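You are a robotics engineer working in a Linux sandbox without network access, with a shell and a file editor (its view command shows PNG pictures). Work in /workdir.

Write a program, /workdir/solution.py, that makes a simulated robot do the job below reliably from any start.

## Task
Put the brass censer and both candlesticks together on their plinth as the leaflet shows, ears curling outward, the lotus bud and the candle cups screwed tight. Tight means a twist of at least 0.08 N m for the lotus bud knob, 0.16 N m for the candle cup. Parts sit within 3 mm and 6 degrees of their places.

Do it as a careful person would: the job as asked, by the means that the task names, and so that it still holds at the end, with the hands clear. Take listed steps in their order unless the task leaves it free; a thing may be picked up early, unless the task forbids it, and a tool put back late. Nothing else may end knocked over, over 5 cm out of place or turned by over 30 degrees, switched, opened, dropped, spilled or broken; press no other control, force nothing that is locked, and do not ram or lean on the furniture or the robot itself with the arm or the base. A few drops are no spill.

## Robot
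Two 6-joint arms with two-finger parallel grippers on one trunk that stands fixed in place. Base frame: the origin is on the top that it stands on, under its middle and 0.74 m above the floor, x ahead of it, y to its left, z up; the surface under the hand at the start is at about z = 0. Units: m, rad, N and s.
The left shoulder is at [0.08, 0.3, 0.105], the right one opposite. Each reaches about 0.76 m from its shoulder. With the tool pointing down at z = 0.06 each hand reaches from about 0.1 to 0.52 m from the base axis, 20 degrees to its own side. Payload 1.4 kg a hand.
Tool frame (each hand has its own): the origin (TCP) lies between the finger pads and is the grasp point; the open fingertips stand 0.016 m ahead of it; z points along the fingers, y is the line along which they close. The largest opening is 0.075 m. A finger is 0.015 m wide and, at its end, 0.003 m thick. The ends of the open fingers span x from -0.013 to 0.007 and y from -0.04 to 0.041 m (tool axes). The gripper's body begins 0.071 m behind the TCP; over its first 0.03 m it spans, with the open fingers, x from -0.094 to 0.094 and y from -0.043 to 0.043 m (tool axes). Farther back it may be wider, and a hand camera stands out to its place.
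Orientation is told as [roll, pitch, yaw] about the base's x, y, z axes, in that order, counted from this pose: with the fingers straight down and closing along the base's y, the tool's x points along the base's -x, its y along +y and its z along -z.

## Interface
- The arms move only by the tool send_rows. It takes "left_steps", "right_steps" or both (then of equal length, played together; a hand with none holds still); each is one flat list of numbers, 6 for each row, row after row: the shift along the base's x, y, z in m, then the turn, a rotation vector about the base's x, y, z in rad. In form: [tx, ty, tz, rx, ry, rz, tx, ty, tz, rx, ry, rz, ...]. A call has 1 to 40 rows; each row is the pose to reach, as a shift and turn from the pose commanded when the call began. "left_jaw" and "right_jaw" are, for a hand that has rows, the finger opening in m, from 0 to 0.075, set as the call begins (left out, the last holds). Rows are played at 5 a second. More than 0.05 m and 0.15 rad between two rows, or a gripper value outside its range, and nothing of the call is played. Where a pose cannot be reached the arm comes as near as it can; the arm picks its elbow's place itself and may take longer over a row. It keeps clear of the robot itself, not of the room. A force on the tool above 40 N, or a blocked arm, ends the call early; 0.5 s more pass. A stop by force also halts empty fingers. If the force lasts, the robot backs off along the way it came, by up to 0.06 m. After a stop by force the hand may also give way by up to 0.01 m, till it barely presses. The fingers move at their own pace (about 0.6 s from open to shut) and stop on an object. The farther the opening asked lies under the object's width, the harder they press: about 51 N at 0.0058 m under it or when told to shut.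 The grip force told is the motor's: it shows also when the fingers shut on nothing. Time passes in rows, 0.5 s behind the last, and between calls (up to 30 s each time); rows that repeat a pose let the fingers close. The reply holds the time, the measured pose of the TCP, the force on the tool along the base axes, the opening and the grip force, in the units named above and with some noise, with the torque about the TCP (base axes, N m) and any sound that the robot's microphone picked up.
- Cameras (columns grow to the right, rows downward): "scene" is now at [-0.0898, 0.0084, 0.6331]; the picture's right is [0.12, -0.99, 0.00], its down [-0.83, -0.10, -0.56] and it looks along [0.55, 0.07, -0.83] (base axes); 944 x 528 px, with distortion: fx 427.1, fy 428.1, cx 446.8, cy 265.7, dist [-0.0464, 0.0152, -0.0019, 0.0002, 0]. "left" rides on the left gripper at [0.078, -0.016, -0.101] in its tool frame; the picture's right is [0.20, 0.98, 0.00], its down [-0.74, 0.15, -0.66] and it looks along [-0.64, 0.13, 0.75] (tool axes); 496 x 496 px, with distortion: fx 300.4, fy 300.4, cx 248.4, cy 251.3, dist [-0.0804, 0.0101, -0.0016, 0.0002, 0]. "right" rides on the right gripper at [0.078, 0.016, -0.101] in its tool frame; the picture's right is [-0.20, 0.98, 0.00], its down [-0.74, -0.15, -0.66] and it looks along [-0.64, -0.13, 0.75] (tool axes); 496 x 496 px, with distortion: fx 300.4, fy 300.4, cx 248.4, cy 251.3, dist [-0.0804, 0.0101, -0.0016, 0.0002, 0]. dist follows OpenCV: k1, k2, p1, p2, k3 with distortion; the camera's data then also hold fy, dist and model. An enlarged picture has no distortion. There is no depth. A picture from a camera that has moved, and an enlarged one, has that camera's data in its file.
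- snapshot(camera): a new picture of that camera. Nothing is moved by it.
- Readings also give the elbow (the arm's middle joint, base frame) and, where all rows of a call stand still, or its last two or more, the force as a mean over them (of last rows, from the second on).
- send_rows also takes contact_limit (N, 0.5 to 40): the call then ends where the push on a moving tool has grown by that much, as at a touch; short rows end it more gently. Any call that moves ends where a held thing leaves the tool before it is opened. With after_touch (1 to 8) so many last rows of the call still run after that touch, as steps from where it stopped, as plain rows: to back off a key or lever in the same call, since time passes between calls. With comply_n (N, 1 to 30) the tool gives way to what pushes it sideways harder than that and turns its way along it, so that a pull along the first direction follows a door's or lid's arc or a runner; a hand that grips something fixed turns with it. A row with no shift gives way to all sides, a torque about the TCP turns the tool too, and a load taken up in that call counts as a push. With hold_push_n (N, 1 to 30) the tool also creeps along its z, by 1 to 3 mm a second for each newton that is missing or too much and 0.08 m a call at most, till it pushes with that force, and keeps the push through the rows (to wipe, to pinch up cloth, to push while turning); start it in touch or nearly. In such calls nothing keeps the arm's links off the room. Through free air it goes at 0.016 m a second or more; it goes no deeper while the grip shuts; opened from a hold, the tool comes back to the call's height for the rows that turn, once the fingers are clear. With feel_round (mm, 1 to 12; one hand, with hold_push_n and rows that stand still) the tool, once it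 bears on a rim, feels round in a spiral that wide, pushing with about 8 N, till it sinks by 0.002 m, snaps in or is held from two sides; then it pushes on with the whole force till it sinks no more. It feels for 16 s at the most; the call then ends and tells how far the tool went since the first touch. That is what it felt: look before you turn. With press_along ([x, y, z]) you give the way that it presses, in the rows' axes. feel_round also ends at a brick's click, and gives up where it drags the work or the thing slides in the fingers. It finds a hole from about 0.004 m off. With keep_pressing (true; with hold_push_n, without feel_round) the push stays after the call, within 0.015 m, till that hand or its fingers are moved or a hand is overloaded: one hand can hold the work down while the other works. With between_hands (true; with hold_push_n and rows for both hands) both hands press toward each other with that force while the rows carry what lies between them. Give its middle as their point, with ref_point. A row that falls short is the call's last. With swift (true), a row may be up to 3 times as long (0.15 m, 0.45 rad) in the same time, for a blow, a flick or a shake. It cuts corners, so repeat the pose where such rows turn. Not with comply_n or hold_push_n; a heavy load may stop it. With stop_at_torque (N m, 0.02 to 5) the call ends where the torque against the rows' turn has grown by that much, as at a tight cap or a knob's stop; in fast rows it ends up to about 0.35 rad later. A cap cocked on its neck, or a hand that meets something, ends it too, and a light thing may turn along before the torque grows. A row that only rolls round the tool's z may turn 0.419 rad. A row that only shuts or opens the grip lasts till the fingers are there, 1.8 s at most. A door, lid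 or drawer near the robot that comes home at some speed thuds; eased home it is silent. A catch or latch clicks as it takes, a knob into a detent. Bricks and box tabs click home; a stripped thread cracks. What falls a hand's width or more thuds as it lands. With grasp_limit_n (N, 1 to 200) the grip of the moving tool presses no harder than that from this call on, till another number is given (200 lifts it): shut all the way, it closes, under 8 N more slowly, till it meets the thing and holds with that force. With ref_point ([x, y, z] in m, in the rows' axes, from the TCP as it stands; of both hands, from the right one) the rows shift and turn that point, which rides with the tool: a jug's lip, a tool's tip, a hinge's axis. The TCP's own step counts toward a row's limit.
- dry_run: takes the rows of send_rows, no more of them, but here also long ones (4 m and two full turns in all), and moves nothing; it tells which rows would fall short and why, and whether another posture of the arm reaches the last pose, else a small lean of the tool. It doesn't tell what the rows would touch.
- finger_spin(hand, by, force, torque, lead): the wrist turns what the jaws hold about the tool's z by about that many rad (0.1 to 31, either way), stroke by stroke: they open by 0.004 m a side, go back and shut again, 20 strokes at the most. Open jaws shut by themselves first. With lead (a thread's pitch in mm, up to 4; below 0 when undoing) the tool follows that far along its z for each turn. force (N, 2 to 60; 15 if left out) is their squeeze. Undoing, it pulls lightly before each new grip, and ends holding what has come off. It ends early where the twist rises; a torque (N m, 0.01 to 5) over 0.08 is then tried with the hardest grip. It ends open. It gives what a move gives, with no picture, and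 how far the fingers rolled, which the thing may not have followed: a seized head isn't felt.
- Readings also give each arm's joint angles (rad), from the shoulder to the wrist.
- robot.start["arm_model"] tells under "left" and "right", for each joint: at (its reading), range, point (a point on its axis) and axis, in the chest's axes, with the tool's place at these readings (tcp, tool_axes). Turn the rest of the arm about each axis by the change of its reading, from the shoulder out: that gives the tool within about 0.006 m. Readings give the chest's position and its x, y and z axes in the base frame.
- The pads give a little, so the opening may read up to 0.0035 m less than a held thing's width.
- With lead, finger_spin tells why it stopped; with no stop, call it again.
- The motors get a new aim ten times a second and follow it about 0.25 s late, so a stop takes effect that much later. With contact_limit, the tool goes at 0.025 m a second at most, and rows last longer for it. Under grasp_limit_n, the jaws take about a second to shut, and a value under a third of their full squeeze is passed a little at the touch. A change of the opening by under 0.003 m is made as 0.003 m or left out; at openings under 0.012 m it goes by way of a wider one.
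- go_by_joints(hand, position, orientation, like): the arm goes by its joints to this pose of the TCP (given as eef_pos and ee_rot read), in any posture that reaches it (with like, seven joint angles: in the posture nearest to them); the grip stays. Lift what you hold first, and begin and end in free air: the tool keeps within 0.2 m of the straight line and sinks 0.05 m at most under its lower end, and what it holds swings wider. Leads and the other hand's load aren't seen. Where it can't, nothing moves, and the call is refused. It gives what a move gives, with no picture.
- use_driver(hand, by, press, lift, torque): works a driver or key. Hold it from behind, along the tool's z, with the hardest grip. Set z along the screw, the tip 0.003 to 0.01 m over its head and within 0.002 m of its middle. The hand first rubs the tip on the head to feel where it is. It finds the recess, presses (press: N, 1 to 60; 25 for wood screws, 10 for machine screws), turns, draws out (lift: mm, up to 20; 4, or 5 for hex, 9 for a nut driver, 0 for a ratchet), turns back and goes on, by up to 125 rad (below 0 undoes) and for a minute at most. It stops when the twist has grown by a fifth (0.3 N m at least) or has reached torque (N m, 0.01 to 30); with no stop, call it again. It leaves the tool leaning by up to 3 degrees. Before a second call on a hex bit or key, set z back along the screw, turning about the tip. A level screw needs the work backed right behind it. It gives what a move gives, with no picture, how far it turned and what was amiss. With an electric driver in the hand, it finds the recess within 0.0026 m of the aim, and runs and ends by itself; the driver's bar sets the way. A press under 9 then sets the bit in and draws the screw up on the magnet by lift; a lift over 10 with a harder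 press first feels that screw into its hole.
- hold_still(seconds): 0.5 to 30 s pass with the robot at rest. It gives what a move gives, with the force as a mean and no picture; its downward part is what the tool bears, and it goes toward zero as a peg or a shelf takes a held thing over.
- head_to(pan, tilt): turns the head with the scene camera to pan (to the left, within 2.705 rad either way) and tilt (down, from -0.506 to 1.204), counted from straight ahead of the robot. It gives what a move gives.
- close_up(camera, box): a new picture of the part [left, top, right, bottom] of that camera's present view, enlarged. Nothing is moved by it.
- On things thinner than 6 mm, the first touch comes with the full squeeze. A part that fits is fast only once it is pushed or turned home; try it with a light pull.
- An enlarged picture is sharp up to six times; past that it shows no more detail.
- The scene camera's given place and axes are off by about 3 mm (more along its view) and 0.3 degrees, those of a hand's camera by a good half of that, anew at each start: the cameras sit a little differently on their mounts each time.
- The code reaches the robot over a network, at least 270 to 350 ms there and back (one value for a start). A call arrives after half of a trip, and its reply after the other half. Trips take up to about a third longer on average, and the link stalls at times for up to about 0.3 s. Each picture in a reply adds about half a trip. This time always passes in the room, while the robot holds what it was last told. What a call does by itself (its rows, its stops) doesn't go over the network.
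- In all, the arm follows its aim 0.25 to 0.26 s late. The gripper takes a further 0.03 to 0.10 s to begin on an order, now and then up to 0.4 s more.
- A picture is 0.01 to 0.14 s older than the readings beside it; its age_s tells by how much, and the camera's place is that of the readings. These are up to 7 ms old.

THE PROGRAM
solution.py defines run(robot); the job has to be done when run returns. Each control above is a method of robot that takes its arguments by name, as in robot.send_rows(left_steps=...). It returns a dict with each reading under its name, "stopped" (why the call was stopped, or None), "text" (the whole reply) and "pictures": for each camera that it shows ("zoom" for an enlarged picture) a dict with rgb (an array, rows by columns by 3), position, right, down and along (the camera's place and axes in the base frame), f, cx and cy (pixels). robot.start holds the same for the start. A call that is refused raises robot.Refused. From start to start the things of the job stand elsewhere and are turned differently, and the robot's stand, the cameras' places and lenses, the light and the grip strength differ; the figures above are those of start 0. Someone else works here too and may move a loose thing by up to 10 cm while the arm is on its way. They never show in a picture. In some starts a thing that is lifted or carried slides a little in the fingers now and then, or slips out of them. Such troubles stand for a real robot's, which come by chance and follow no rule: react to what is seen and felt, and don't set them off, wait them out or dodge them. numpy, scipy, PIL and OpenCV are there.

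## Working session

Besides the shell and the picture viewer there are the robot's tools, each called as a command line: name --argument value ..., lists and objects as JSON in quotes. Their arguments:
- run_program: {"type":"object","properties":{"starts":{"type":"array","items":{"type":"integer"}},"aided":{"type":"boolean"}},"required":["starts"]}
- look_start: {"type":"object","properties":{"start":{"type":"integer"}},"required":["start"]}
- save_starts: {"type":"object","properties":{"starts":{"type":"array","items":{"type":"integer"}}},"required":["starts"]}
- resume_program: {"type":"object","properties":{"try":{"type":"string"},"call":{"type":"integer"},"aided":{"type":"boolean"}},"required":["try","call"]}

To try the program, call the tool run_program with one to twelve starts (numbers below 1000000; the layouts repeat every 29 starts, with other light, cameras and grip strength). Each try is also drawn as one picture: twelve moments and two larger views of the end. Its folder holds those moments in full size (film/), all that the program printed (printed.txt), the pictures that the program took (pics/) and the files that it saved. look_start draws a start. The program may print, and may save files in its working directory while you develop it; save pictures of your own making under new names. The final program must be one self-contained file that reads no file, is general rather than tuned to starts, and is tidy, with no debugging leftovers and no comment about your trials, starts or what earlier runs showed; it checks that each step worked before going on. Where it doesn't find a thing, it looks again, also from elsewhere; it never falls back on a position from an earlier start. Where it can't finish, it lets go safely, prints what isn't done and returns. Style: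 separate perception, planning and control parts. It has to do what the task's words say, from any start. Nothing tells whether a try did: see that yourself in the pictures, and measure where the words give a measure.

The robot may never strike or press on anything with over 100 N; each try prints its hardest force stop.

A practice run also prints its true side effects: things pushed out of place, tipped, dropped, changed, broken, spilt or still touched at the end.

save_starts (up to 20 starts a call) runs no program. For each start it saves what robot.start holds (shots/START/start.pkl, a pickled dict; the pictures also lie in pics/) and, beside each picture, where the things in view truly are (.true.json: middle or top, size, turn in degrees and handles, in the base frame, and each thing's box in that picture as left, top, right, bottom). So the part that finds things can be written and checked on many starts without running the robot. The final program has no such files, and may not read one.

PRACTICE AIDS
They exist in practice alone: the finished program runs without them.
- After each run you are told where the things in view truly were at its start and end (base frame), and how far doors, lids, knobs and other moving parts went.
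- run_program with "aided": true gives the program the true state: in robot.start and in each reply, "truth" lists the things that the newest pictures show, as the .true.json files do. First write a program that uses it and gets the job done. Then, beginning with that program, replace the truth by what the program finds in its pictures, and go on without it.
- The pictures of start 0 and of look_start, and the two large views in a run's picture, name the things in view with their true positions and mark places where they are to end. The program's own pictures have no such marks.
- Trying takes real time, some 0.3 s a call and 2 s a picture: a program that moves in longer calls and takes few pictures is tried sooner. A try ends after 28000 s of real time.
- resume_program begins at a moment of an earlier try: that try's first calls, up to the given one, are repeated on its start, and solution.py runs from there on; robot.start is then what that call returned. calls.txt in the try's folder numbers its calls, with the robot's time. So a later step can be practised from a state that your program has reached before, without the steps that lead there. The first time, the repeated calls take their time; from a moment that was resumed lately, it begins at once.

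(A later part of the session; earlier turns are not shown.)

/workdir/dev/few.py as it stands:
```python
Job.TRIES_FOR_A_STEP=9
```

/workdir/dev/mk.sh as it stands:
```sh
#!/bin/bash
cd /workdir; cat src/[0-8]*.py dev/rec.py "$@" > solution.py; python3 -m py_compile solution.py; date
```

```bash
cd /workdir && cat src/75_hands.py src/80_job.py
```

```text
# =============================================================================
# Control: taking, seating and screwing
# =============================================================================

class Hands:
    """The work at the parts. engaged tells which hands are at one, with the hold that each uses."""

    STAND_OFF = 0.12
    LIGHT_PRESS, FIRM_PRESS = 3.0, 16.0
    TAPS = np.array([(0, 0), (0, 0), (1.4, 0), (-1.4, 0), (0, 1.4), (0, -1.4)])

    def __init__(self, driver, scene, mover, lookout, planner):
        self.driver, self.scene, self.mover, self.lookout, self.planner = driver, scene, mover, lookout, planner
        self.engaged, self.free_height = {}, None

    def glide(self, side, pose, *arguments, **options):
        self.mover.check(side, self.driver.glide(side, pose, *arguments, **options))

    def approach(self, side, tool, jaw=None):
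        """Takes a hand to a pose, and looks from a way off whether things still stand as known."""
        arm = self.driver.arms[side]
        route = self.mover.route(side, arm.solve(tool, 0.0, self.driver.payload[side]), jaw or 0.0)
        far = np.flatnonzero(norm(arm.forward(route)[:, :3, 3] - tool[:3, 3]) > self.STAND_OFF)
        pause = min(far[-1] + 1, len(route) - 1) if len(far) else 0
        if pause:
            self.mover.follow(side, route[:pause], jaw and min(jaw, self.driver.width(side)))
        if self.lookout.review(side, tool[:3, 3]):
            raise Trouble("things have been moved")
        self.mover.follow(side, route[pause:], jaw)

    def enter(self, grasp, tool):
        """Brings the open fingers around a part from in front of it."""
        side = grasp.side
        if norm(apply(inverse(tool), self.driver.pose(side)[:3, 3])[:2]) > 5 * MM:
            self.glide(side, self.mover.backed_off(side, tool))
        self.engaged[side] = grasp.hold
        self.glide(side, tool @ shift(z=-12 * MM))
        for _ in range(3):
            self.glide(side, tool, 0.006)
            if norm(difference(self.driver.pose(side), tool)[:3]) < 1.8 * MM:
                break

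    def check_width(self, side, hold, name):
        log("  shut", self.driver.width(side), self.driver.readings[side + "_gripper_force"])  #D
        if abs(self.driver.width(side) + MM - hold.width) > 4.5 * MM:
            raise Trouble(f"the fingers have not shut on the {name}")

    def shut_on(self, part, grasp):
        """Grips a measured part; returns the grip."""
        side, tool = grasp.side, part.pose @ grasp.pose
        self.enter(grasp, tool)
        log("  at grasp", mm(difference(self.driver.pose(side), tool)))  #D
        pose = inverse(self.driver.pose(side)) @ part.pose
        self.mover.check(side, self.driver.set_jaw(side, 0.0))
        self.check_width(side, grasp.hold, part.shape.name)
        pose[1, 3] -= apply(pose, grasp.hold.point)[1]
        self.driver.load_point[side] = apply(pose, part.shape.centre)
        return Grip(side, part, grasp.hold, pose)

    def open_and_leave(self, side):
        """Takes all force off a part, opens the fingers, and backs off along them."""
        here, hold = self.driver.pose(side), self.engaged.pop(side)
        self.driver.trim[side] = np.zeros(6)
        self.driver.glide(side, here, learn=False, payload=0.0)
        self.driver.set_jaw(side, hold.opening)
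        self.glide(side, self.mover.backed_off(side, here), learn=False)

    def get_clear(self):
        """Takes the hands away from the parts that they are at; a gripped part is lifted free."""
        for side in list(self.engaged):
            if self.mover.grip(side):
                here = self.driver.pose(side)
                del self.engaged[side]
                self.glide(side, shift(z=max(self.free_height - here[2, 3], 0)) @ here, 0.006,
                           payload=self.scene.grip.part.shape.mass)
            else:
                self.open_and_leave(side)

    def take(self, move):
        """Picks a loose part up."""
        part, grasp, side = move.part, move.grasp, move.grasp.side
        self.mover.park(OTHER[side])
        with self.planner.trying(side, part.pose @ grasp.pose):
            self.approach(side, self.mover.backed_off(side, part.pose @ grasp.pose), grasp.hold.opening)
            self.lookout.locate(part)
            spot, tool = self.planner.source(part), part.pose @ grasp.pose
            if not np.isfinite(spot.costs(self.driver.arms[side], grasp.hold, tool[None], strict=0.2)[0]):
                raise Trouble(f"the {part.shape.name} needs another grasp")
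            if not self.driver.can_reach(side, [tool, shift(z=spot.rise) @ tool]):
                raise Trouble(f"the {side} hand does not get at the {part.shape.name} this way")
            grip = self.shut_on(part, grasp)
            self.scene.forget(part)
            part.times_taken += 1
            self.scene.grip, self.free_height = grip, tool[2, 3] + spot.rise
            self.glide(side, shift(z=spot.rise) @ tool, 0.008, payload=part.shape.mass)
            log("  lifted", mm(difference(self.driver.pose(side), shift(z=spot.rise) @ tool)), self.driver.width(side))  #D
            self.lookout.measure_grip()
            self.mend_slide(grip, spot)
            if spot.snug:
                self.shed_block(grip, spot, tool)
            del self.engaged[side]

    def mend_slide(self, grip, spot):
        """If a part slid in the fingers as it was lifted: lifts it higher, or sets it back if it is barely held."""
        side, here = grip.side, self.driver.pose(grip.side)
        *aside, lift = (grip.part.pose - spot.pose)[:3, 3]
        if lift > spot.rise - 7 * MM:
            return
        log("SLID", np.round(aside, 4), round(lift, 4), round(grip.bite, 4))  #D
        in_line = norm(np.array(aside)) < 3 * MM or lift < 0.018 or not spot.snug
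        if in_line and (grip.bite < 5 * MM or (spot.snug and lift < 0.018)):
            self.glide(side, shift(z=-max(lift, 0)) @ here, 0.004, learn=False)
            grip.part.pose = spot.pose
            self.scene.fill(Seat(spot.shape), grip.part)
            raise Trouble(f"the {spot.shape.name} slid in the fingers")
        self.free_height = here[2, 3] + spot.rise - lift
        self.glide(side, shift(z=spot.rise - lift) @ here, 0.006)

    def shed_block(self, grip, spot, tool):
        """If the light block has come up with an ear, sets it down again and rocks the ear out of it."""
        side, mouth = grip.side, standing(*spot.pose[:2, 3], EAR_POST.high[2] / 2, yaw_of(spot.pose))
        for rocking in 3 * DEG, 6 * DEG, None:
            if not self.lookout.block_hangs(grip):
                return
            self.glide(side, tool, 0.006, learn=False)
            if rocking:
                heights = np.arange(0, 0.024, 0.0008)
                angles = rocking * np.sin(heights / 0.0008 * np.pi / 3)
                lifts = np.array([shift(z=height) for height in heights])
                poses = lifts @ mouth @ turn(0, angles) @ turn(1, angles / 2) @ inverse(mouth) @ tool
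                arm = self.driver.arms[side]
                self.mover.check(side, self.driver.trace(side, poses[arm.margin(arm.solve(poses)) > 0]))
                self.glide(side, shift(z=spot.rise) @ tool, 0.008)
        grip.part.pose = spot.pose
        self.scene.fill(Seat(EAR), grip.part)
        raise Trouble("the ear sticks in its block")

    def hand_over(self, handover):
        """Passes the gripped part to the other hand."""
        giver, taking, part = self.scene.grip.side, handover.taking, self.scene.grip.part
        self.mover.park(taking.side)
        self.mover.travel(giver, self.driver.arms[giver].solve(handover.tool))
        self.lookout.measure_grip()
        before = self.driver.arms[taking.side].solve(part.pose @ taking.pose @ shift(z=-BACK_OFF))
        self.mover.travel(taking.side, before, taking.hold.opening)
        probe = self.lookout.sight_offered(taking.side)
        grip = self.shut_on(probe, taking)
        self.engaged[giver], grip.part = self.scene.grip.hold, part
        self.scene.grip = grip
        del self.engaged[taking.side]
        self.glide(taking.side, self.driver.pose(taking.side), learn=False, payload=part.shape.mass)
        self.open_and_leave(giver)
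        self.lookout.measure_grip()

    def put(self, seat, spin, sweep):
        """Brings the gripped part to a seat, lowers it home, and lets it go."""
        grip, side = self.scene.grip, self.scene.grip.side
        arm = self.driver.arms[side]

        def tool(height, aside=(0, 0)):
            return seat.raised(height) @ shift(*aside) @ turn(2, spin) @ inverse(grip.pose)

        arrivals = np.array([tool(seat.entry + height) for height in (26 * MM, 20 * MM, 14 * MM, HOVER)])
        self.mover.park(OTHER[side])
        q = arm.solve(arrivals)
        roomy = (arm.margin(q) > JOINT_MARGIN) & (self.mover.gaps(side, np.nan_to_num(q)) > LEAST_GAP)
        self.approach(side, arrivals[np.argmax(roomy) if roomy.any() else -1])
        if seat.base:
            ways = [tool(seat.entry + 3 * MM), tool(0), tool(0) @ shift(z=-BACK_OFF)]
            ways += [seat.pose @ turn(2, spin - share * sweep) @ inverse(grip.pose) for share in (0.5, 1) if seat.twist]
            self.lookout.watch(seat, Body(seat.shape, ways[0] @ grip.pose), side, ways)
        self.lookout.measure_grip(seat if seat.base else None)
        if not np.isfinite(self.planner.target(seat).costs(arm, grip.hold, tool(0)[None], strict=0.2)[0]):
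            raise Trouble(f"the {seat.shape.name} has shifted in the fingers")
        self.engaged[side], self.free_height = grip.hold, tool(seat.entry + HOVER)[2, 3]
        for aside in self.TAPS * seat.play:
            if seat.base:
                self.line_up(seat, functools.partial(tool, aside=aside))
            if self.lower(seat, functools.partial(tool, aside=aside)):
                break
            self.glide(side, tool(seat.entry + 5 * MM), 0.006, learn=False, payload=seat.shape.mass)
        else:
            raise Trouble(f"the {seat.shape.name} does not go into its seat")
        grip.part.pose = self.driver.pose(side) @ grip.pose
        self.scene.fill(seat, grip.part)
        seat.tight = False
        if seat.twist:
            self.turn(seat, Grasp(side, grip.hold, inverse(grip.pose)), spin, spin - sweep, self.LIGHT_PRESS)
        self.open_and_leave(side)
        if seat.base:
            self.lookout.inspect(seat)
        else:
            self.lookout.locate(grip.part)

    def line_up(self, seat, tool):
        """Holds the gripped part just over its seat, until the pictures show it in line."""
        grip, side = self.scene.grip, self.scene.grip.side

        def miss():
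            return difference(self.driver.pose(side) @ grip.pose, tool(seat.entry) @ grip.pose)

        self.glide(side, tool(seat.entry + 6 * MM), 0.004)
        for _ in range(4):
            for height in (4 * MM, 2.5 * MM, 2.5 * MM, 2.5 * MM, 2.5 * MM):
                if miss()[2] < 4.5 * MM and norm(miss()[:2]) < 0.75 * seat.play:
                    break
                self.glide(side, tool(seat.entry + height), 0.004)
                log("   settle", mm(miss()))  #D
            self.lookout.measure_grip(seat)
            log("  miss", mm(miss()), self.driver.width(side))  #D
            if norm(miss()[:2]) < seat.play and norm(miss()[3:]) < 1.5 * DEG:
                return

    def lower(self, seat, tool):
        """Lowers the gripped part. Returns whether it went home, or onto its thread."""
        grip, side = self.scene.grip, self.scene.grip.side

        def height():
            return (self.driver.pose(side) @ grip.pose)[2, 3] - seat.pose[2, 3]

        for stage in np.arange(seat.entry - 7 * MM, 5 * MM, -30 * MM):
            self.glide(side, tool(stage), 0.003 if stage > seat.entry - 0.01 else 0.006, learn=False)
            log("  down", round(stage / MM), mm(difference(self.driver.pose(side), tool(stage))))  #D
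            if height() > stage + 4.5 * MM:
                return False
        self.glide(side, tool(seat.thread - 2 * MM), 0.004, learn=False, payload=-0.1, late=True)
        log("  home", mm(difference(self.driver.pose(side), tool(seat.thread))), self.driver.readings[side + "_wrist_force"])  #D
        if not seat.base or seat.entry > 20 * MM:
            return not seat.base or -5 * MM < height() < 3.2 * MM
        self.lookout.measure_grip(seat)
        log("  depth", (np.array(seat.error(grip.part)) / [MM, MM, DEG]).round(1), round(lean_of(grip.part.pose) / DEG, 1))  #D
        corners = apply(inverse(seat.pose) @ grip.part.pose, seat.shape.corners[seat.shape.corners[:, 2] == 0])
        return height() < seat.thread + 1.1 * MM if seat.thread else corners[:, 2].max() < seat.entry - 2 * MM

    def stroke_poses(self, seat, grasp, azimuths):
        return seat.raised(seat.error(seat.part)[1]) @ turn(2, azimuths) @ grasp.pose

    def turn(self, seat, grasp, begin, end, press, limit=None):
        """Shuts on a screwed part and turns it clockwise, pressing down.

        With a limit (N m) the turn ends where the twist reaches it. Returns whether it did.
        """
        side, load = grasp.side, -press / GRAVITY
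        self.driver.load_point[side] = apply(inverse(grasp.pose), grasp.hold.point)
        start = self.stroke_poses(seat, grasp, np.full(6, begin))
        loads = np.interp(range(6), (2, 5), (self.driver.payload[side], load))
        self.mover.check(side, self.driver.trace(side, start, loads, jaw=0.0))
        self.check_width(side, grasp.hold, seat.shape.name)
        azimuths = np.linspace(begin, end, int((begin - end) / (0.05 if limit else 0.125)) + 2)[1:]
        stopped = self.driver.trace(side, self.stroke_poses(seat, grasp, azimuths), stop_at_torque=limit or 0.7)
        local = inverse(seat.pose) @ self.driver.pose(side) @ inverse(grasp.pose)
        log("  turn", press, limit, round(begin / DEG), round(end / DEG), round(wrap(yaw_of(local) - end) / DEG), (local[:3, 3] / MM).round(1), round(lean_of(local) / DEG, 1), stopped, self.driver.readings[side + "_wrist_force"], self.driver.readings[side + "_moment"], self.driver.width(side))  #D
        turned = wrap(begin - yaw_of(local))
        sunk = min(max(turned, 0) / (2 * np.pi) * PITCH, max(seat.error(seat.part)[1], 0))
        seat.part.pose = seat.part.pose @ shift(z=-sunk)
        if stopped and not (limit and "torque" in stopped):
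            self.mover.check(side, stopped)
        return bool(stopped) and turned < 25 * DEG

    def come_round(self, seat, stroke, azimuth):
        """Lets a screwed part go, and takes the open hand around it to an azimuth."""
        grasp, side = stroke.grasp, stroke.grasp.side
        middle = (stroke.begin + stroke.end) / 2
        now = middle + wrap(yaw_of(inverse(seat.pose) @ self.driver.pose(side) @ inverse(grasp.pose)) - middle)
        if self.driver.payload[side]:
            loads = np.linspace(self.driver.payload[side], 0, 3)[1:]
            self.mover.check(side, self.driver.trace(side, self.stroke_poses(seat, grasp, np.full(2, now)), loads))
        azimuths = np.r_[[now] * 3, np.linspace(now, azimuth, int(abs(azimuth - now) / 0.13) + 2)[1:], azimuth]
        self.mover.check(side, self.driver.trace(side, self.stroke_poses(seat, grasp, azimuths), jaw=grasp.hold.opening))

    @contextlib.contextmanager
    def around(self, seat, press, longest):
        """Keeps open fingers around a screwed part for a while; gives the stroke that they are to make."""
        stroke = self.planner.stroke(seat, press, longest)
        if stroke is None:
            raise Trouble(f"no hand can turn the {seat.shape.name}")
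        grasp, side = stroke.grasp, stroke.grasp.side
        log("STROKE", side, press, round(np.arccos(-grasp.pose[2, 2]) / DEG), (np.array([stroke.entry, stroke.begin, stroke.end]) / DEG).round(), round(stroke.cost, 1))  #D
        self.mover.park(OTHER[side])
        tools = self.stroke_poses(seat, grasp, np.r_[stroke.entry, np.linspace(stroke.begin, stroke.end, 4)])
        with self.planner.trying(side, tools[0]):
            self.approach(side, self.mover.backed_off(side, tools[0]), grasp.hold.opening)
            self.lookout.watch(seat, seat.part, side, tools)
            self.lookout.inspect(seat)
            self.enter(grasp, self.stroke_poses(seat, grasp, stroke.entry))
            yield stroke
            self.come_round(seat, stroke, stroke.entry)
            self.open_and_leave(side)

    def run_down(self, seat):
        """Screws a part down lightly, until it is seen to sit on its base."""
        with self.around(seat, self.LIGHT_PRESS, 10) as stroke:
            each, idle = (stroke.begin - stroke.end) / (2 * np.pi) * PITCH, 0
            while (height := seat.error(seat.part)[1]) > 0.5 * MM and idle < 2:
                count = int(min(6, np.ceil(height / each)))
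                for _ in range(count):
                    self.come_round(seat, stroke, stroke.begin)
                    self.turn(seat, stroke.grasp, stroke.begin, stroke.end, self.LIGHT_PRESS * (1 + idle))
                self.come_round(seat, stroke, stroke.entry)
                self.lookout.inspect(seat)
                idle += height - seat.error(seat.part)[1] < 0.3 * count * each
        if height > seat.thread - MM:
            self.scene.fill(Seat(seat.shape), seat.part)
        if height > 1.5 * MM:
            raise Trouble(f"the {seat.shape.name} does not screw down")

    def tighten(self, seat):
        """Screws a part home, pressing so that what it sits on bears the twist, until that is felt twice."""
        if seat.error(seat.part)[1] > 0.8 * MM:
            self.run_down(seat)
        felt = 0
        with self.around(seat, self.FIRM_PRESS, 5) as stroke:
            for _ in range(12):
                self.come_round(seat, stroke, stroke.begin)
                held = self.turn(seat, stroke.grasp, stroke.begin, stroke.end, self.FIRM_PRESS, 1.3 * seat.twist)
                felt = felt + 1 if held else max(felt - 0.5, 0)
                if felt >= 2:
                    self.come_round(seat, stroke, stroke.begin)
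                    self.turn(seat, stroke.grasp, stroke.begin, stroke.end, self.FIRM_PRESS, 2.2 * seat.twist)
                    break
        self.lookout.inspect(seat)
        seat.tight = felt >= 2 and seat.error(seat.part)[1] < 1.2 * MM
        if not seat.tight:
            raise Trouble(f"the {seat.shape.name} is not felt to be tight")


# =============================================================================
# The job
# =============================================================================

class Job:
    """Works through the leaflet's steps, always from what the scene is seen to be."""

    TRIES_FOR_A_STEP = 24
    TRIES_WITH_A_GRIP = 7

    def __init__(self, robot):
        rng = np.random.default_rng(0)
        self.driver, self.scene = Driver(robot), Scene()
        self.mover = Mover(self.driver, self.scene, rng)
        self.lookout = Lookout(self.driver, self.scene, self.mover, rng)
        self.planner = Planner(self.driver.arms, self.scene, rng)
        self.hands = Hands(self.driver, self.scene, self.mover, self.lookout, self.planner)
        self.move, self.sought = None, []

    def assemble(self):
        tries, troubles = collections.Counter(), 0
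        while seats := self.scene.pending() or self.final_check():
            tries[seats[0].shape] += 1
            try:
                if troubles:
                    self.recover(troubles)
                self.advance(seats)
                troubles = 0
            except (Trouble, np.linalg.LinAlgError) as trouble:
                log("TROUBLE", trouble)  #D
                troubles += 1
                if tries[seats[0].shape] > self.TRIES_FOR_A_STEP:
                    raise Trouble(str(trouble)) from trouble
            if tries[seats[0].shape] > 2 * self.TRIES_FOR_A_STEP:
                raise Trouble(f"the {seats[0].shape.name} cannot be brought to its seat")
            checkpoint(self)  #D

    def advance(self, seats):
        """Does the next piece of work toward finishing the seats of one step."""
        if self.scene.grip:
            return self.deliver(self.scene.grip, self.move)
        missing = self.scene.missing()
        if missing and (missing != self.sought or seats[0].shape in missing):
            self.lookout.search()
            self.sought = self.scene.missing()
            if self.scene.pending() != seats:
                return None
        for seat in seats:
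            if seat.part:
                return self.hands.tighten(seat)
        self.move = self.planner.next_move(seats)
        log("MOVE", self.move.part.shape.name, self.move.part.pose[:3, 3].round(3), self.move.grasp.side, self.move.part.shape.holds.index(self.move.grasp.hold), round(np.arccos(-self.move.grasp.pose[2, 2]) / DEG), round(self.move.grasp.cost, 1), self.move.seat and (bool(self.move.seat.base), self.move.seat.pose[:3, 3].round(3)))  #D
        return self.hands.take(self.move)

    def deliver(self, grip, move):
        """Brings the gripped part to its seat, by way of the other hand if need be; else sets it down."""
        move.tries += 1
        arm, seat = self.driver.arms[grip.side], move.seat
        if seat and (seat.base is None or seat.base.part) and move.tries <= self.TRIES_WITH_A_GRIP:
            if spin := self.planner.target(seat).spin_for(arm, grip):
                return self.hands.put(seat, *spin)
            if handover := self.planner.handover(grip, seat):
                log("HANDOVER", round(handover.cost, 1), grip.part.shape.holds.index(handover.taking.hold), handover.tool[:3, 3].round(3))  #D
                return self.hands.hand_over(handover)
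        return self.set_down(grip)

    def set_down(self, grip):
        seat = self.planner.place_to_rest(grip)
        log("SET DOWN", seat.pose[:3, 3].round(3))  #D
        self.hands.put(seat, *self.planner.target(seat).spin_for(self.driver.arms[grip.side], grip))

    def recover(self, troubles):
        """Gets the hands clear after trouble; if it lasts, looks at everything anew."""
        self.hands.get_clear()
        if troubles > 1:
            if not self.scene.grip:
                for side in SIDES:
                    self.mover.rise(side)
                    self.mover.park(side)
            self.lookout.check_plinth()
            for direction in self.lookout.HEAD_SEARCH:
                self.lookout.scan(self.driver.turn_head(*direction))

    def final_check(self):
        """Parks the arms and looks the set over. Returns the seats that need more work."""
        with contextlib.suppress(Trouble):
            self.hands.get_clear()
            for side in SIDES:
                self.mover.park(side)
            self.lookout.scan(self.lookout.face(self.scene.plinth.part.middle, 150) or self.driver.snapshot("scene"))
        return self.scene.pending()

    def let_go(self):
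        """Leaves whatever is held on the table, and parks the arms."""
        with contextlib.suppress(Trouble):
            self.hands.get_clear()
        for _ in range(3):
            with contextlib.suppress(Trouble):
                if self.scene.grip:
                    self.set_down(self.scene.grip)
        for side in SIDES:
            with contextlib.suppress(Trouble):
                self.hands.get_clear()
                self.mover.park(side)

    def undone(self):
        return [f"{seat.shape.name} not {'tight' if seat.part else 'in place'}" for seat in self.scene.seats if not seat.done]


def run(robot):
    robot = Recorder(robot)  #D
    job = Job(robot)
    try:
        job.lookout.survey()
        after_survey(job)  #D
        job.assemble()
        print("The censer and both candlesticks are assembled on the plinth.")
    except Trouble as trouble:
        job.let_go()
        print(f"Stopped: {trouble}. Not done: {', '.join(job.undone())}.")
    log("END", job.undone(), "cpu", time.process_time())  #D
```

```bash
cd /workdir && cat /tmp/f2_0.txt; dev/mk.sh dev/few.py
```

```text
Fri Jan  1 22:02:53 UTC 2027
```

run_program --starts '[32,5,7,8,38,12,14,15,62,40]' --aided true

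```text
start 32: the program ran to its end; ended at 2407 s after 1393 calls; force stops 0; side effects: none; picture: runs/026_start32/film.png
truly, at the start (base frame, m): altar plinth middle [0.307, -0.052, 0.013], turned -89.0 degrees; censer stand middle [0.421, 0.016, 0.028], turned 98.0 degrees; censer bowl middle [0.39, 0.205, 0.038], turned 179.0 degrees; censer ear middle [0.266, -0.326, 0.048], turned -64.0 degrees; censer ear middle [0.306, -0.306, 0.048], turned -64.0 degrees; candlestick foot middle [0.149, 0.037, 0.074], turned 52.0 degrees; drip pan middle [0.332, 0.342, 0.008], turned -180.0 degrees; plain neck middle [0.22, 0.193, 0.019], turned 117.0 degrees; candlestick foot middle [0.434, -0.144, 0.074], turned -107.0 degrees; fluted stem middle [0.147, -0.132, 0.025], turned -84.0 degrees; drip pan middle [0.39, -0.327, 0.008], turned -92.0 degrees; plain neck middle [0.471, -0.48, 0.019], turned -150.0 degrees; lotus bud knob middle [0.158, -0.313, 0.013], turned -56.0 degrees; candle cup middle [0.333, 0.426, 0.017], turned 115.0 degrees; candle cup middle [0.54, -0.27, 0.017], turned -4.0 degrees; ear block middle [0.281, -0.307, 0.013], turned -64.0 degrees
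truly, at the end (base frame, m): altar plinth middle [0.307, -0.052, 0.013], turned -89.0 degrees; censer stand middle [0.307, -0.051, 0.048], turned 91.0 degrees; censer bowl middle [0.307, -0.051, 0.103], turned 88.0 degrees; censer ear middle [0.309, 0.015, 0.139], turned 88.0 degrees; censer ear middle [0.305, -0.117, 0.139], turned -92.0 degrees; censer lid middle [0.307, -0.05, 0.155], turned 98.0 degrees; candlestick foot middle [0.304, 0.081, 0.094], turned 160.0 degrees; fluted stem middle [0.304, 0.081, 0.081], turned 0.0 degrees; drip pan middle [0.304, 0.081, 0.114], turned 61.0 degrees; plain neck middle [0.311, -0.185, 0.141], turned -25.0 degrees; candlestick foot middle [0.311, -0.185, 0.094], turned 171.0 degrees; fluted stem middle [0.311, -0.184, 0.081], turned -135.0 degrees; drip pan middle [0.311, -0.185, 0.114], turned -143.0 degrees; plain neck middle [0.304, 0.081, 0.141], turned -132.0 degrees; lotus bud knob middle [0.307, -0.05, 0.188], turned 148.0 degrees; candle cup middle [0.304, 0.081, 0.177], turned -4.0 degrees
The censer and both candlesticks are assembled on the plinth.

start 5: the program ran to its end; ended at 2130 s after 1184 calls; force stops 0; side effects: none; picture: runs/026_start5/film.png
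truly, at the start (base frame, m): altar plinth middle [0.275, -0.112, 0.013], turned -86.0 degrees; censer stand middle [0.415, -0.209, 0.028], turned 32.0 degrees; censer bowl middle [0.33, 0.378, 0.038], turned -65.0 degrees; censer ear middle [0.258, -0.369, 0.048], turned -74.0 degrees; censer ear middle [0.301, -0.356, 0.048], turned -74.0 degrees; censer lid middle [0.331, -0.689, 0.022], turned -137.0 degrees; candlestick foot middle [0.328, 0.132, 0.074], turned -121.0 degrees; fluted stem middle [0.052, 0.152, 0.025], turned 11.0 degrees; drip pan middle [0.499, 0.165, 0.008], turned -24.0 degrees; plain neck middle [0.372, -0.057, 0.019], turned 167.0 degrees; candlestick foot middle [0.123, -0.418, 0.074], turned 31.0 degrees; drip pan middle [0.545, -0.437, 0.008], turned -37.0 degrees; plain neck middle [0.157, -0.22, 0.019], turned -12.0 degrees; candle cup middle [0.451, 0.299, 0.017], turned 113.0 degrees; candle cup middle [0.407, -0.479, 0.017], turned -103.0 degrees; ear block middle [0.277, -0.353, 0.013], turned -74.0 degrees
truly, at the end (base frame, m): altar plinth middle [0.275, -0.112, 0.013], turned -86.0 degrees; censer stand middle [0.274, -0.112, 0.048], turned 94.0 degrees; censer bowl middle [0.273, -0.112, 0.103], turned -88.0 degrees; censer ear middle [0.271, -0.046, 0.139], turned 92.0 degrees; censer ear middle [0.275, -0.178, 0.139], turned -88.0 degrees; censer lid middle [0.274, -0.111, 0.155], turned -130.0 degrees; candlestick foot middle [0.266, 0.02, 0.094], turned -3.0 degrees; fluted stem middle [0.284, -0.242, 0.081], turned 174.0 degrees; drip pan middle [0.266, 0.02, 0.114], turned -117.0 degrees; plain neck middle [0.284, -0.243, 0.141], turned -29.0 degrees; candlestick foot middle [0.283, -0.243, 0.094], turned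 0.0 degrees; fluted stem middle [0.266, 0.02, 0.081], turned -102.0 degrees; drip pan middle [0.284, -0.243, 0.114], turned -112.0 degrees; plain neck middle [0.266, 0.02, 0.141], turned -42.0 degrees; lotus bud knob middle [0.274, -0.111, 0.188], turned 111.0 degrees; candle cup middle [0.266, 0.02, 0.177], turned 38.0 degrees
The censer and both candlesticks are assembled on the plinth.

start 7: the program ran to its end; ended at 2222 s after 1162 calls; force stops 0; side effects: none; picture: runs/026_start7/film.png
truly, at the start (base frame, m): altar plinth middle [0.29, -0.23, 0.013], turned -90.0 degrees; censer stand middle [0.418, -0.295, 0.028], turned 72.0 degrees; censer bowl middle [0.137, 0.111, 0.038], turned 131.0 degrees; censer ear middle [0.273, -0.521, 0.048], turned -71.0 degrees; censer lid middle [0.274, -0.711, 0.022], turned -96.0 degrees; candlestick foot middle [0.421, -0.07, 0.074], turned 160.0 degrees; fluted stem middle [0.498, 0.022, 0.025], turned -169.0 degrees; drip pan middle [0.29, 0.072, 0.008], turned 155.0 degrees; plain neck middle [0.396, 0.075, 0.019], turned 28.0 degrees; candlestick foot middle [0.149, -0.161, 0.074], turned 55.0 degrees; fluted stem middle [0.365, -0.601, 0.025], turned 0.0 degrees; drip pan middle [0.031, -0.44, 0.008], turned -158.0 degrees; plain neck middle [0.484, -0.534, 0.019], turned 27.0 degrees; lotus bud knob middle [0.122, -0.487, 0.013], turned 41.0 degrees; candle cup middle [0.38, 0.233, 0.017], turned -150.0 degrees; candle cup middle [0.43, -0.465, 0.017], turned 160.0 degrees
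truly, at the end (base frame, m): altar plinth middle [0.29, -0.23, 0.013], turned -90.0 degrees; censer stand middle [0.289, -0.229, 0.048], turned 89.0 degrees; censer bowl middle [0.289, -0.229, 0.103], turned 88.0 degrees; censer ear middle [0.291, -0.163, 0.139], turned 88.0 degrees; censer ear middle [0.286, -0.296, 0.139], turned -92.0 degrees; censer lid middle [0.289, -0.229, 0.155], turned -90.0 degrees; candlestick foot middle [0.289, -0.099, 0.094], turned -117.0 degrees; fluted stem middle [0.29, -0.098, 0.081], turned 112.0 degrees; drip pan middle [0.289, -0.362, 0.114], turned 8.0 degrees; plain neck middle [0.289, -0.098, 0.141], turned -84.0 degrees; candlestick foot middle [0.289, -0.362, 0.094], turned -137.0 degrees; fluted stem middle [0.289, -0.362, 0.081], turned -43.0 degrees; drip pan middle [0.289, -0.098, 0.114], turned 45.0 degrees; plain neck middle [0.289, -0.362, 0.141], turned -45.0 degrees; lotus bud knob middle [0.289, -0.229, 0.188], turned 128.0 degrees; candle cup middle [0.289, -0.099, 0.177], turned 126.0 degrees
The censer and both candlesticks are assembled on the plinth.

start 8: the program ran to its end; ended at 2160 s after 1176 calls; force stops 0; side effects: none; picture: runs/026_start8/film.png
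truly, at the start (base frame, m): altar plinth middle [0.221, -0.093, 0.013], turned -91.0 degrees; censer stand middle [0.338, -0.157, 0.028], turned -88.0 degrees; censer bowl middle [0.164, 0.176, 0.038], turned 28.0 degrees; censer ear middle [0.251, -0.388, 0.048], turned -103.0 degrees; censer ear middle [0.295, -0.399, 0.048], turned -103.0 degrees; censer lid middle [0.292, -0.484, 0.022], turned -28.0 degrees; candlestick foot middle [0.454, -0.085, 0.074], turned -123.0 degrees; fluted stem middle [0.27, 0.364, 0.025], turned 57.0 degrees; drip pan middle [0.502, 0.233, 0.008], turned 94.0 degrees; plain neck middle [0.537, 0.152, 0.019], turned -112.0 degrees; candlestick foot middle [0.356, -0.282, 0.074], turned -170.0 degrees; fluted stem middle [0.406, -0.622, 0.025], turned 138.0 degrees; drip pan middle [0.457, -0.28, 0.008], turned -85.0 degrees; plain neck middle [0.132, -0.481, 0.019], turned 170.0 degrees; lotus bud knob middle [0.47, -0.199, 0.012], turned -110.0 degrees; candle cup middle [0.365, 0.16, 0.017], turned -93.0 degrees
truly, at the end (base frame, m): altar plinth middle [0.22, -0.093, 0.013], turned -91.0 degrees; censer stand middle [0.219, -0.094, 0.048], turned -91.0 degrees; censer bowl middle [0.219, -0.094, 0.103], turned 86.0 degrees; censer ear middle [0.224, -0.028, 0.139], turned 86.0 degrees; censer ear middle [0.215, -0.16, 0.139], turned -94.0 degrees; censer lid middle [0.22, -0.095, 0.155], turned -110.0 degrees; candlestick foot middle [0.222, 0.038, 0.094], turned -18.0 degrees; drip pan middle [0.221, 0.038, 0.114], turned -29.0 degrees; plain neck middle [0.222, 0.038, 0.141], turned 157.0 degrees; candlestick foot middle [0.218, -0.226, 0.094], turned 101.0 degrees; fluted stem middle [0.218, -0.226, 0.081], turned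 99.0 degrees; drip pan middle [0.217, -0.226, 0.114], turned -174.0 degrees; plain neck middle [0.217, -0.226, 0.141], turned 117.0 degrees; lotus bud knob middle [0.22, -0.095, 0.188], turned 63.0 degrees; candle cup middle [0.222, 0.038, 0.177], turned 180.0 degrees; candle cup middle [0.218, -0.226, 0.177], turned -161.0 degrees
The censer and both candlesticks are assembled on the plinth.

start 38: the program ran to its end; ended at 2118 s after 1145 calls; force stops 0; side effects: none; picture: runs/026_start38/film.png
truly, at the start (base frame, m): altar plinth middle [0.272, 0.0, 0.013], turned -90.0 degrees; censer stand middle [0.453, 0.013, 0.028], turned -133.0 degrees; censer bowl middle [0.225, 0.308, 0.038], turned -78.0 degrees; censer ear middle [0.295, -0.25, 0.048], turned -79.0 degrees; censer ear middle [0.339, -0.242, 0.048], turned -79.0 degrees; censer lid middle [0.172, -0.434, 0.022], turned -85.0 degrees; candlestick foot middle [0.147, 0.038, 0.074], turned -80.0 degrees; drip pan middle [0.543, 0.396, 0.008], turned -103.0 degrees; plain neck middle [0.358, 0.313, 0.019], turned 87.0 degrees; candlestick foot middle [0.401, -0.336, 0.074], turned -142.0 degrees; fluted stem middle [0.113, -0.16, 0.025], turned -70.0 degrees; drip pan middle [0.557, -0.367, 0.008], turned 107.0 degrees; plain neck middle [0.381, -0.157, 0.019], turned -63.0 degrees; candle cup middle [0.426, 0.423, 0.017], turned 80.0 degrees; candle cup middle [0.479, -0.235, 0.017], turned -40.0 degrees; ear block middle [0.315, -0.236, 0.013], turned -79.0 degrees
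truly, at the end (base frame, m): altar plinth middle [0.272, 0.0, 0.013], turned -90.0 degrees; censer stand middle [0.271, 0.0, 0.048], turned -91.0 degrees; censer bowl middle [0.272, 0.0, 0.103], turned -93.0 degrees; censer ear middle [0.266, -0.067, 0.139], turned -93.0 degrees; censer ear middle [0.275, 0.066, 0.139], turned 87.0 degrees; censer lid middle [0.271, -0.001, 0.155], turned -131.0 degrees; candlestick foot middle [0.272, 0.133, 0.094], turned 149.0 degrees; fluted stem middle [0.272, 0.133, 0.081], turned -65.0 degrees; drip pan middle [0.272, 0.133, 0.114], turned 67.0 degrees; plain neck middle [0.272, 0.133, 0.141], turned -117.0 degrees; candlestick foot middle [0.271, -0.132, 0.094], turned 134.0 degrees; fluted stem middle [0.271, -0.132, 0.081], turned -139.0 degrees; drip pan middle [0.271, -0.131, 0.114], turned 39.0 degrees; plain neck middle [0.271, -0.132, 0.141], turned -176.0 degrees; lotus bud knob middle [0.271, -0.001, 0.188], turned 120.0 degrees; candle cup middle [0.272, 0.133, 0.177], turned -128.0 degrees
The censer and both candlesticks are assembled on the plinth.

start 12: the program ran to its end; ended at 2237 s after 1216 calls; force stops 0; side effects: none; picture: runs/026_start12/film.png
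truly, at the start (base frame, m): altar plinth middle [0.271, 0.053, 0.013], turned -94.0 degrees; censer stand middle [0.407, 0.056, 0.028], turned 156.0 degrees; censer bowl middle [0.323, 0.367, 0.038], turned -58.0 degrees; censer ear middle [0.331, -0.197, 0.048], turned -88.0 degrees; censer ear middle [0.376, -0.196, 0.048], turned -88.0 degrees; censer lid middle [0.356, -0.382, 0.022], turned 164.0 degrees; candlestick foot middle [0.565, 0.339, 0.074], turned -121.0 degrees; drip pan middle [0.449, 0.171, 0.008], turned -29.0 degrees; plain neck middle [0.185, 0.588, 0.019], turned -123.0 degrees; candlestick foot middle [0.11, 0.087, 0.074], turned -159.0 degrees; fluted stem middle [0.056, -0.137, 0.025], turned 3.0 degrees; drip pan middle [0.461, -0.231, 0.008], turned -30.0 degrees; plain neck middle [0.334, -0.281, 0.019], turned 170.0 degrees; lotus bud knob middle [0.409, -0.08, 0.013], turned -23.0 degrees; candle cup middle [0.447, 0.512, 0.017], turned -87.0 degrees; candle cup middle [0.333, -0.457, 0.017], turned -71.0 degrees
truly, at the end (base frame, m): altar plinth middle [0.271, 0.053, 0.013], turned -94.0 degrees; censer stand middle [0.27, 0.054, 0.048], turned 86.0 degrees; censer bowl middle [0.27, 0.054, 0.103], turned -97.0 degrees; censer ear middle [0.263, -0.012, 0.139], turned -97.0 degrees; censer ear middle [0.278, 0.12, 0.139], turned 83.0 degrees; censer lid middle [0.27, 0.055, 0.155], turned 144.0 degrees; candlestick foot middle [0.263, -0.079, 0.094], turned 83.0 degrees; fluted stem middle [0.279, 0.186, 0.081], turned -73.0 degrees; drip pan middle [0.279, 0.186, 0.114], turned -121.0 degrees; plain neck middle [0.279, 0.186, 0.141], turned 38.0 degrees; candlestick foot middle [0.279, 0.186, 0.094], turned 164.0 degrees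; fluted stem middle [0.263, -0.079, 0.081], turned -49.0 degrees; drip pan middle [0.263, -0.079, 0.114], turned -51.0 degrees; plain neck middle [0.263, -0.079, 0.141], turned 147.0 degrees; lotus bud knob middle [0.27, 0.055, 0.188], turned 102.0 degrees; candle cup middle [0.279, 0.186, 0.177], turned 152.0 degrees
The censer and both candlesticks are assembled on the plinth.

start 14: the program ran to its end; ended at 429 s after 263 calls; force stops 0; side effects: none; picture: runs/026_start14/film.png
truly, at the start (base frame, m): altar plinth middle [0.148, 0.143, 0.013], turned 7.0 degrees; censer stand middle [0.322, -0.013, 0.028], turned -5.0 degrees; censer bowl middle [0.177, 0.429, 0.038], turned -132.0 degrees; censer ear middle [0.13, -0.183, 0.048], turned -70.0 degrees; censer ear middle [0.172, -0.168, 0.048], turned -70.0 degrees; censer lid middle [0.051, -0.157, 0.022], turned -175.0 degrees; candlestick foot middle [0.507, 0.389, 0.074], turned 43.0 degrees; fluted stem middle [0.484, 0.513, 0.025], turned 100.0 degrees; drip pan middle [0.353, 0.396, 0.008], turned 85.0 degrees; plain neck middle [0.399, 0.482, 0.019], turned 76.0 degrees; candlestick foot middle [0.173, -0.045, 0.074], turned 54.0 degrees; fluted stem middle [0.244, -0.268, 0.025], turned -1.0 degrees; drip pan middle [0.337, -0.137, 0.008], turned -116.0 degrees; plain neck middle [0.357, -0.361, 0.019], turned 164.0 degrees; lotus bud knob middle [0.388, -0.237, 0.013], turned 55.0 degrees; candle cup middle [0.386, 0.538, 0.017], turned -141.0 degrees
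truly, at the end (base frame, m): altar plinth middle [0.148, 0.143, 0.013], turned 7.0 degrees; censer stand middle [0.147, 0.142, 0.048], turned 7.0 degrees; censer bowl middle [0.177, 0.429, 0.038], turned -132.0 degrees; censer ear middle [0.13, -0.183, 0.048], turned -70.0 degrees; censer ear middle [0.172, -0.168, 0.048], turned -70.0 degrees; censer lid middle [0.051, -0.157, 0.022], turned -175.0 degrees; candlestick foot middle [0.191, -0.02, 0.074], turned -46.0 degrees; candlestick foot middle [0.277, 0.159, 0.094], turned -104.0 degrees; fluted stem middle [0.244, -0.268, 0.025], turned -1.0 degrees; drip pan middle [0.337, -0.137, 0.008], turned -116.0 degrees; plain neck middle [0.357, -0.361, 0.019], turned 164.0 degrees; lotus bud knob middle [0.388, -0.237, 0.013], turned 55.0 degrees; candle cup middle [0.41, -0.006, 0.017], turned -126.0 degrees
Stopped: the left arm has no clear way. Not done: candlestick foot not in place, censer bowl not in place, censer lid not in place, lotus bud not in place, censer ear not in place, censer ear not in place, fluted stem not in place, fluted stem not in place, drip pan not in place, drip pan not in place, plain neck not in place, plain neck not in place, candle cup not in place, candle cup not in place.

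start 15: the program ran to its end; ended at 604 s after 362 calls; force stops 0; side effects: none; picture: runs/026_start15/film.png
truly, at the start (base frame, m): altar plinth middle [0.267, 0.161, 0.013], turned -88.0 degrees; censer stand middle [0.421, 0.165, 0.028], turned 149.0 degrees; censer bowl middle [0.193, 0.446, 0.038], turned 81.0 degrees; censer ear middle [0.261, -0.103, 0.048], turned -116.0 degrees; censer ear middle [0.302, -0.122, 0.048], turned -116.0 degrees; censer lid middle [0.097, -0.097, 0.022], turned 175.0 degrees; candlestick foot middle [0.429, 0.275, 0.074], turned 4.0 degrees; fluted stem middle [0.112, 0.591, 0.025], turned -42.0 degrees; drip pan middle [0.384, 0.414, 0.008], turned 90.0 degrees; plain neck middle [0.214, 0.575, 0.019], turned 143.0 degrees; candlestick foot middle [0.436, 0.036, 0.074], turned 96.0 degrees; fluted stem middle [0.139, 0.037, 0.025], turned 95.0 degrees; drip pan middle [0.45, -0.077, 0.008], turned -36.0 degrees; plain neck middle [0.253, -0.329, 0.019], turned -178.0 degrees; lotus bud knob middle [0.438, -0.193, 0.013], turned -60.0 degrees; candle cup middle [0.428, 0.52, 0.017], turned -110.0 degrees
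truly, at the end (base frame, m): altar plinth middle [0.267, 0.161, 0.013], turned -88.0 degrees; censer stand middle [0.267, 0.161, 0.048], turned 92.0 degrees; censer bowl middle [0.266, 0.162, 0.103], turned -89.0 degrees; censer ear middle [0.261, -0.103, 0.048], turned -116.0 degrees; censer ear middle [0.302, -0.122, 0.048], turned -116.0 degrees; censer lid middle [0.266, 0.161, 0.155], turned -111.0 degrees; candlestick foot middle [0.264, 0.293, 0.094], turned 4.0 degrees; fluted stem middle [0.112, 0.591, 0.025], turned -42.0 degrees; drip pan middle [0.384, 0.414, 0.008], turned 90.0 degrees; candlestick foot middle [0.271, 0.029, 0.094], turned 68.0 degrees; fluted stem middle [0.139, 0.037, 0.025], turned 95.0 degrees; drip pan middle [0.45, -0.077, 0.008], turned -36.0 degrees; plain neck middle [0.253, -0.329, 0.019], turned -178.0 degrees; lotus bud knob middle [0.266, 0.161, 0.194], turned -164.0 degrees; candle cup middle [0.428, 0.52, 0.017], turned -110.0 degrees; candle cup middle [0.496, -0.232, 0.017], turned -89.0 degrees
Stopped: the left arm has no clear way. Not done: lotus bud not tight, censer ear not in place, censer ear not in place, fluted stem not in place, fluted stem not in place, drip pan not in place, drip pan not in place, plain neck not in place, plain neck not in place, candle cup not in place, candle cup not in place.

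start 62: the program ran to its end; ended at 2337 s after 1306 calls; force stops 0; side effects: none; picture: runs/026_start62/film.png
truly, at the start (base frame, m): altar plinth middle [0.31, 0.167, 0.013], turned -88.0 degrees; censer stand middle [0.419, 0.175, 0.028], turned -92.0 degrees; censer bowl middle [0.471, 0.605, 0.038], turned 2.0 degrees; censer ear middle [0.246, -0.132, 0.048], turned -100.0 degrees; censer ear middle [0.29, -0.14, 0.048], turned -100.0 degrees; censer lid middle [0.401, -0.083, 0.022], turned -82.0 degrees; candlestick foot middle [0.417, 0.413, 0.074], turned 11.0 degrees; fluted stem middle [0.105, 0.624, 0.025], turned 57.0 degrees; drip pan middle [0.221, 0.446, 0.008], turned -137.0 degrees; plain neck middle [0.261, 0.582, 0.019], turned 97.0 degrees; candlestick foot middle [0.431, 0.061, 0.074], turned -2.0 degrees; fluted stem middle [0.083, -0.085, 0.025], turned -57.0 degrees; drip pan middle [0.3, -0.235, 0.008], turned -105.0 degrees; plain neck middle [0.513, -0.157, 0.019], turned -44.0 degrees; lotus bud knob middle [0.205, -0.339, 0.013], turned -65.0 degrees; candle cup middle [0.2, 0.568, 0.017], turned 109.0 degrees
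truly, at the end (base frame, m): altar plinth middle [0.31, 0.167, 0.013], turned -88.0 degrees; censer stand middle [0.309, 0.167, 0.048], turned -89.0 degrees; censer bowl middle [0.309, 0.167, 0.103], turned -91.0 degrees; censer ear middle [0.308, 0.101, 0.139], turned -91.0 degrees; censer ear middle [0.31, 0.234, 0.139], turned 89.0 degrees; censer lid middle [0.309, 0.167, 0.155], turned -139.0 degrees; candlestick foot middle [0.306, 0.299, 0.094], turned -76.0 degrees; fluted stem middle [0.313, 0.036, 0.081], turned 178.0 degrees; drip pan middle [0.313, 0.036, 0.114], turned 13.0 degrees; plain neck middle [0.306, 0.3, 0.141], turned -36.0 degrees; candlestick foot middle [0.313, 0.036, 0.094], turned -93.0 degrees; fluted stem middle [0.306, 0.3, 0.081], turned -24.0 degrees; drip pan middle [0.306, 0.3, 0.114], turned -116.0 degrees; plain neck middle [0.313, 0.036, 0.141], turned -76.0 degrees; lotus bud knob middle [0.309, 0.167, 0.188], turned 121.0 degrees; candle cup middle [0.306, 0.299, 0.177], turned -17.0 degrees
The censer and both candlesticks are assembled on the plinth.

start 40: the program ran to its end; ended at 2350 s after 1195 calls; force stops 0; side effects: none; picture: runs/026_start40/film.png
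truly, at the start (base frame, m): altar plinth middle [0.251, -0.205, 0.013], turned -95.0 degrees; censer stand middle [0.413, -0.254, 0.028], turned -64.0 degrees; censer bowl middle [0.26, 0.062, 0.038], turned 19.0 degrees; censer ear middle [0.113, -0.456, 0.048], turned -104.0 degrees; censer ear middle [0.156, -0.467, 0.048], turned -104.0 degrees; censer lid middle [0.107, -0.17, 0.022], turned -166.0 degrees; candlestick foot middle [0.393, -0.134, 0.074], turned -107.0 degrees; fluted stem middle [0.259, 0.304, 0.025], turned 153.0 degrees; drip pan middle [0.405, 0.048, 0.008], turned 15.0 degrees; plain neck middle [0.188, 0.246, 0.019], turned 19.0 degrees; candlestick foot middle [0.416, -0.357, 0.074], turned 171.0 degrees; fluted stem middle [0.193, -0.591, 0.025], turned -115.0 degrees; drip pan middle [0.349, -0.584, 0.008], turned 167.0 degrees; plain neck middle [0.008, -0.519, 0.019], turned -132.0 degrees; candle cup middle [0.356, 0.316, 0.017], turned -25.0 degrees; candle cup middle [0.291, -0.43, 0.017], turned 170.0 degrees
truly, at the end (base frame, m): altar plinth middle [0.251, -0.205, 0.013], turned -95.0 degrees; censer stand middle [0.25, -0.206, 0.048], turned -95.0 degrees; censer bowl middle [0.25, -0.206, 0.103], turned -97.0 degrees; censer ear middle [0.258, -0.14, 0.139], turned 83.0 degrees; censer ear middle [0.242, -0.272, 0.139], turned -97.0 degrees; censer lid middle [0.251, -0.205, 0.155], turned 63.0 degrees; candlestick foot middle [0.263, -0.075, 0.094], turned -95.0 degrees; fluted stem middle [0.263, -0.074, 0.081], turned 44.0 degrees; drip pan middle [0.262, -0.074, 0.114], turned -20.0 degrees; plain neck middle [0.239, -0.337, 0.141], turned -135.0 degrees; candlestick foot middle [0.238, -0.337, 0.094], turned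 107.0 degrees; fluted stem middle [0.239, -0.337, 0.081], turned -101.0 degrees; drip pan middle [0.239, -0.337, 0.114], turned 149.0 degrees; plain neck middle [0.262, -0.074, 0.141], turned 44.0 degrees; lotus bud knob middle [0.251, -0.205, 0.188], turned -12.0 degrees; candle cup middle [0.263, -0.075, 0.177], turned -56.0 degrees
The censer and both candlesticks are assembled on the plinth.
```

```bash
cd /workdir; for s in 32 5 7 8 38 12 14 15 62 40; do echo == $s; grep -E "TROUBLE|SET DOWN|HANDOVER|SLID|END|left the tool" runs/026_start$s/log.txt | cut -c1-130; done
```

```text
== 32
[626 1060s] TROUBLE the censer ear does not go into its seat
[702 1154s] TROUBLE the censer ear does not go into its seat
[801 1271s] TROUBLE the censer ear does not go into its seat
[812 1282s] HANDOVER 4.9 6 [ 0.275 -0.102  0.281]
[830 1320s] HANDOVER 2.5 1 [0.262 0.017 0.328]
[880 1419s] TROUBLE the fluted stem is not where it was
[1393 2407s] END [] cpu 178.37569385
== 5
[1184 2129s] END [] cpu 147.734853392
== 7
[772 1386s] TROUBLE the drip pan is not seen in its seat
[1162 2221s] END [] cpu 154.56535765
== 8
[800 1384s] send_rows STOPPED stopped in row 6 (right hand): the held thing left the tool; the commanded pose is now the measured 
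[801 1385s] TROUBLE the plain neck slipped out of the fingers
[1176 2160s] END [] cpu 149.166850734
== 38
[1145 2118s] END [] cpu 172.864021417
== 12
[292 461s] TROUBLE things have been moved
[632 1145s] TROUBLE the left arm has no clear way
[632 1145s] TROUBLE the left arm has no clear way
[633 1153s] TROUBLE the left arm has no clear way
[633 1153s] TROUBLE the left arm has no clear way
[633 1153s] TROUBLE the left arm has no clear way
[1216 2236s] END [] cpu 167.950521601
== 14
[196 326s] TROUBLE the left arm has no clear way
[196 326s] TROUBLE the left arm has no clear way
[206 340s] TROUBLE the left arm has no clear way
[217 355s] TROUBLE the left arm has no clear way
[228 370s] TROUBLE the left arm has no clear way
[239 385s] TROUBLE the left arm has no clear way
[250 400s] TROUBLE the left arm has no clear way
[250 400s] SET DOWN [ 0.19 -0.02  0.  ]
[263 429s] END ['candlestick foot not in place', 'censer bowl not in place', 'censer lid not in place', 'lotus bud not in place', 
== 15
[212 358s] SLID [ 0.0006 -0.001 ] -0.0 0.009
[362 604s] TROUBLE the left arm has no clear way
[362 604s] TROUBLE the left arm has no clear way
[362 604s] TROUBLE the left arm has no clear way
[362 604s] TROUBLE the left arm has no clear way
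[362 604s] TROUBLE the left arm has no clear way
[362 604s] TROUBLE the left arm has no clear way
[362 604s] TROUBLE the left arm has no clear way
[362 604s] TROUBLE the left arm has no clear way
[362 604s] END ['lotus bud not tight', 'censer ear not in place', 'censer ear not in place', 'fluted stem not in place', 'fluted s
== 62
[297 458s] TROUBLE the left arm was stopped: out of reach
[603 1067s] HANDOVER 5.1 6 [0.28  0.007 0.322]
[618 1097s] HANDOVER 2.8 0 [0.407 0.076 0.22 ]
[820 1377s] TROUBLE the fluted stem does not go into its seat
[1306 2337s] END [] cpu 201.559623364
== 40
[557 1066s] HANDOVER 7.0 6 [ 0.392 -0.002  0.25 ]
[572 1096s] HANDOVER 4.3 0 [0.224 0.018 0.292]
[581 1125s] TROUBLE the fingers have not shut on the censer ear
[584 1130s] HANDOVER 4.4 0 [ 0.23  -0.033  0.306]
[593 1160s] TROUBLE the fingers have not shut on the censer ear
[606 1176s] HANDOVER 4.4 0 [0.28  0.008 0.312]
[615 1204s] TROUBLE the fingers have not shut on the censer ear
[628 1220s] HANDOVER 4.6 0 [ 0.252 -0.027  0.301]
[667 1289s] TROUBLE the right arm has no clear way
[1195 2350s] END [] cpu 160.23756551
```

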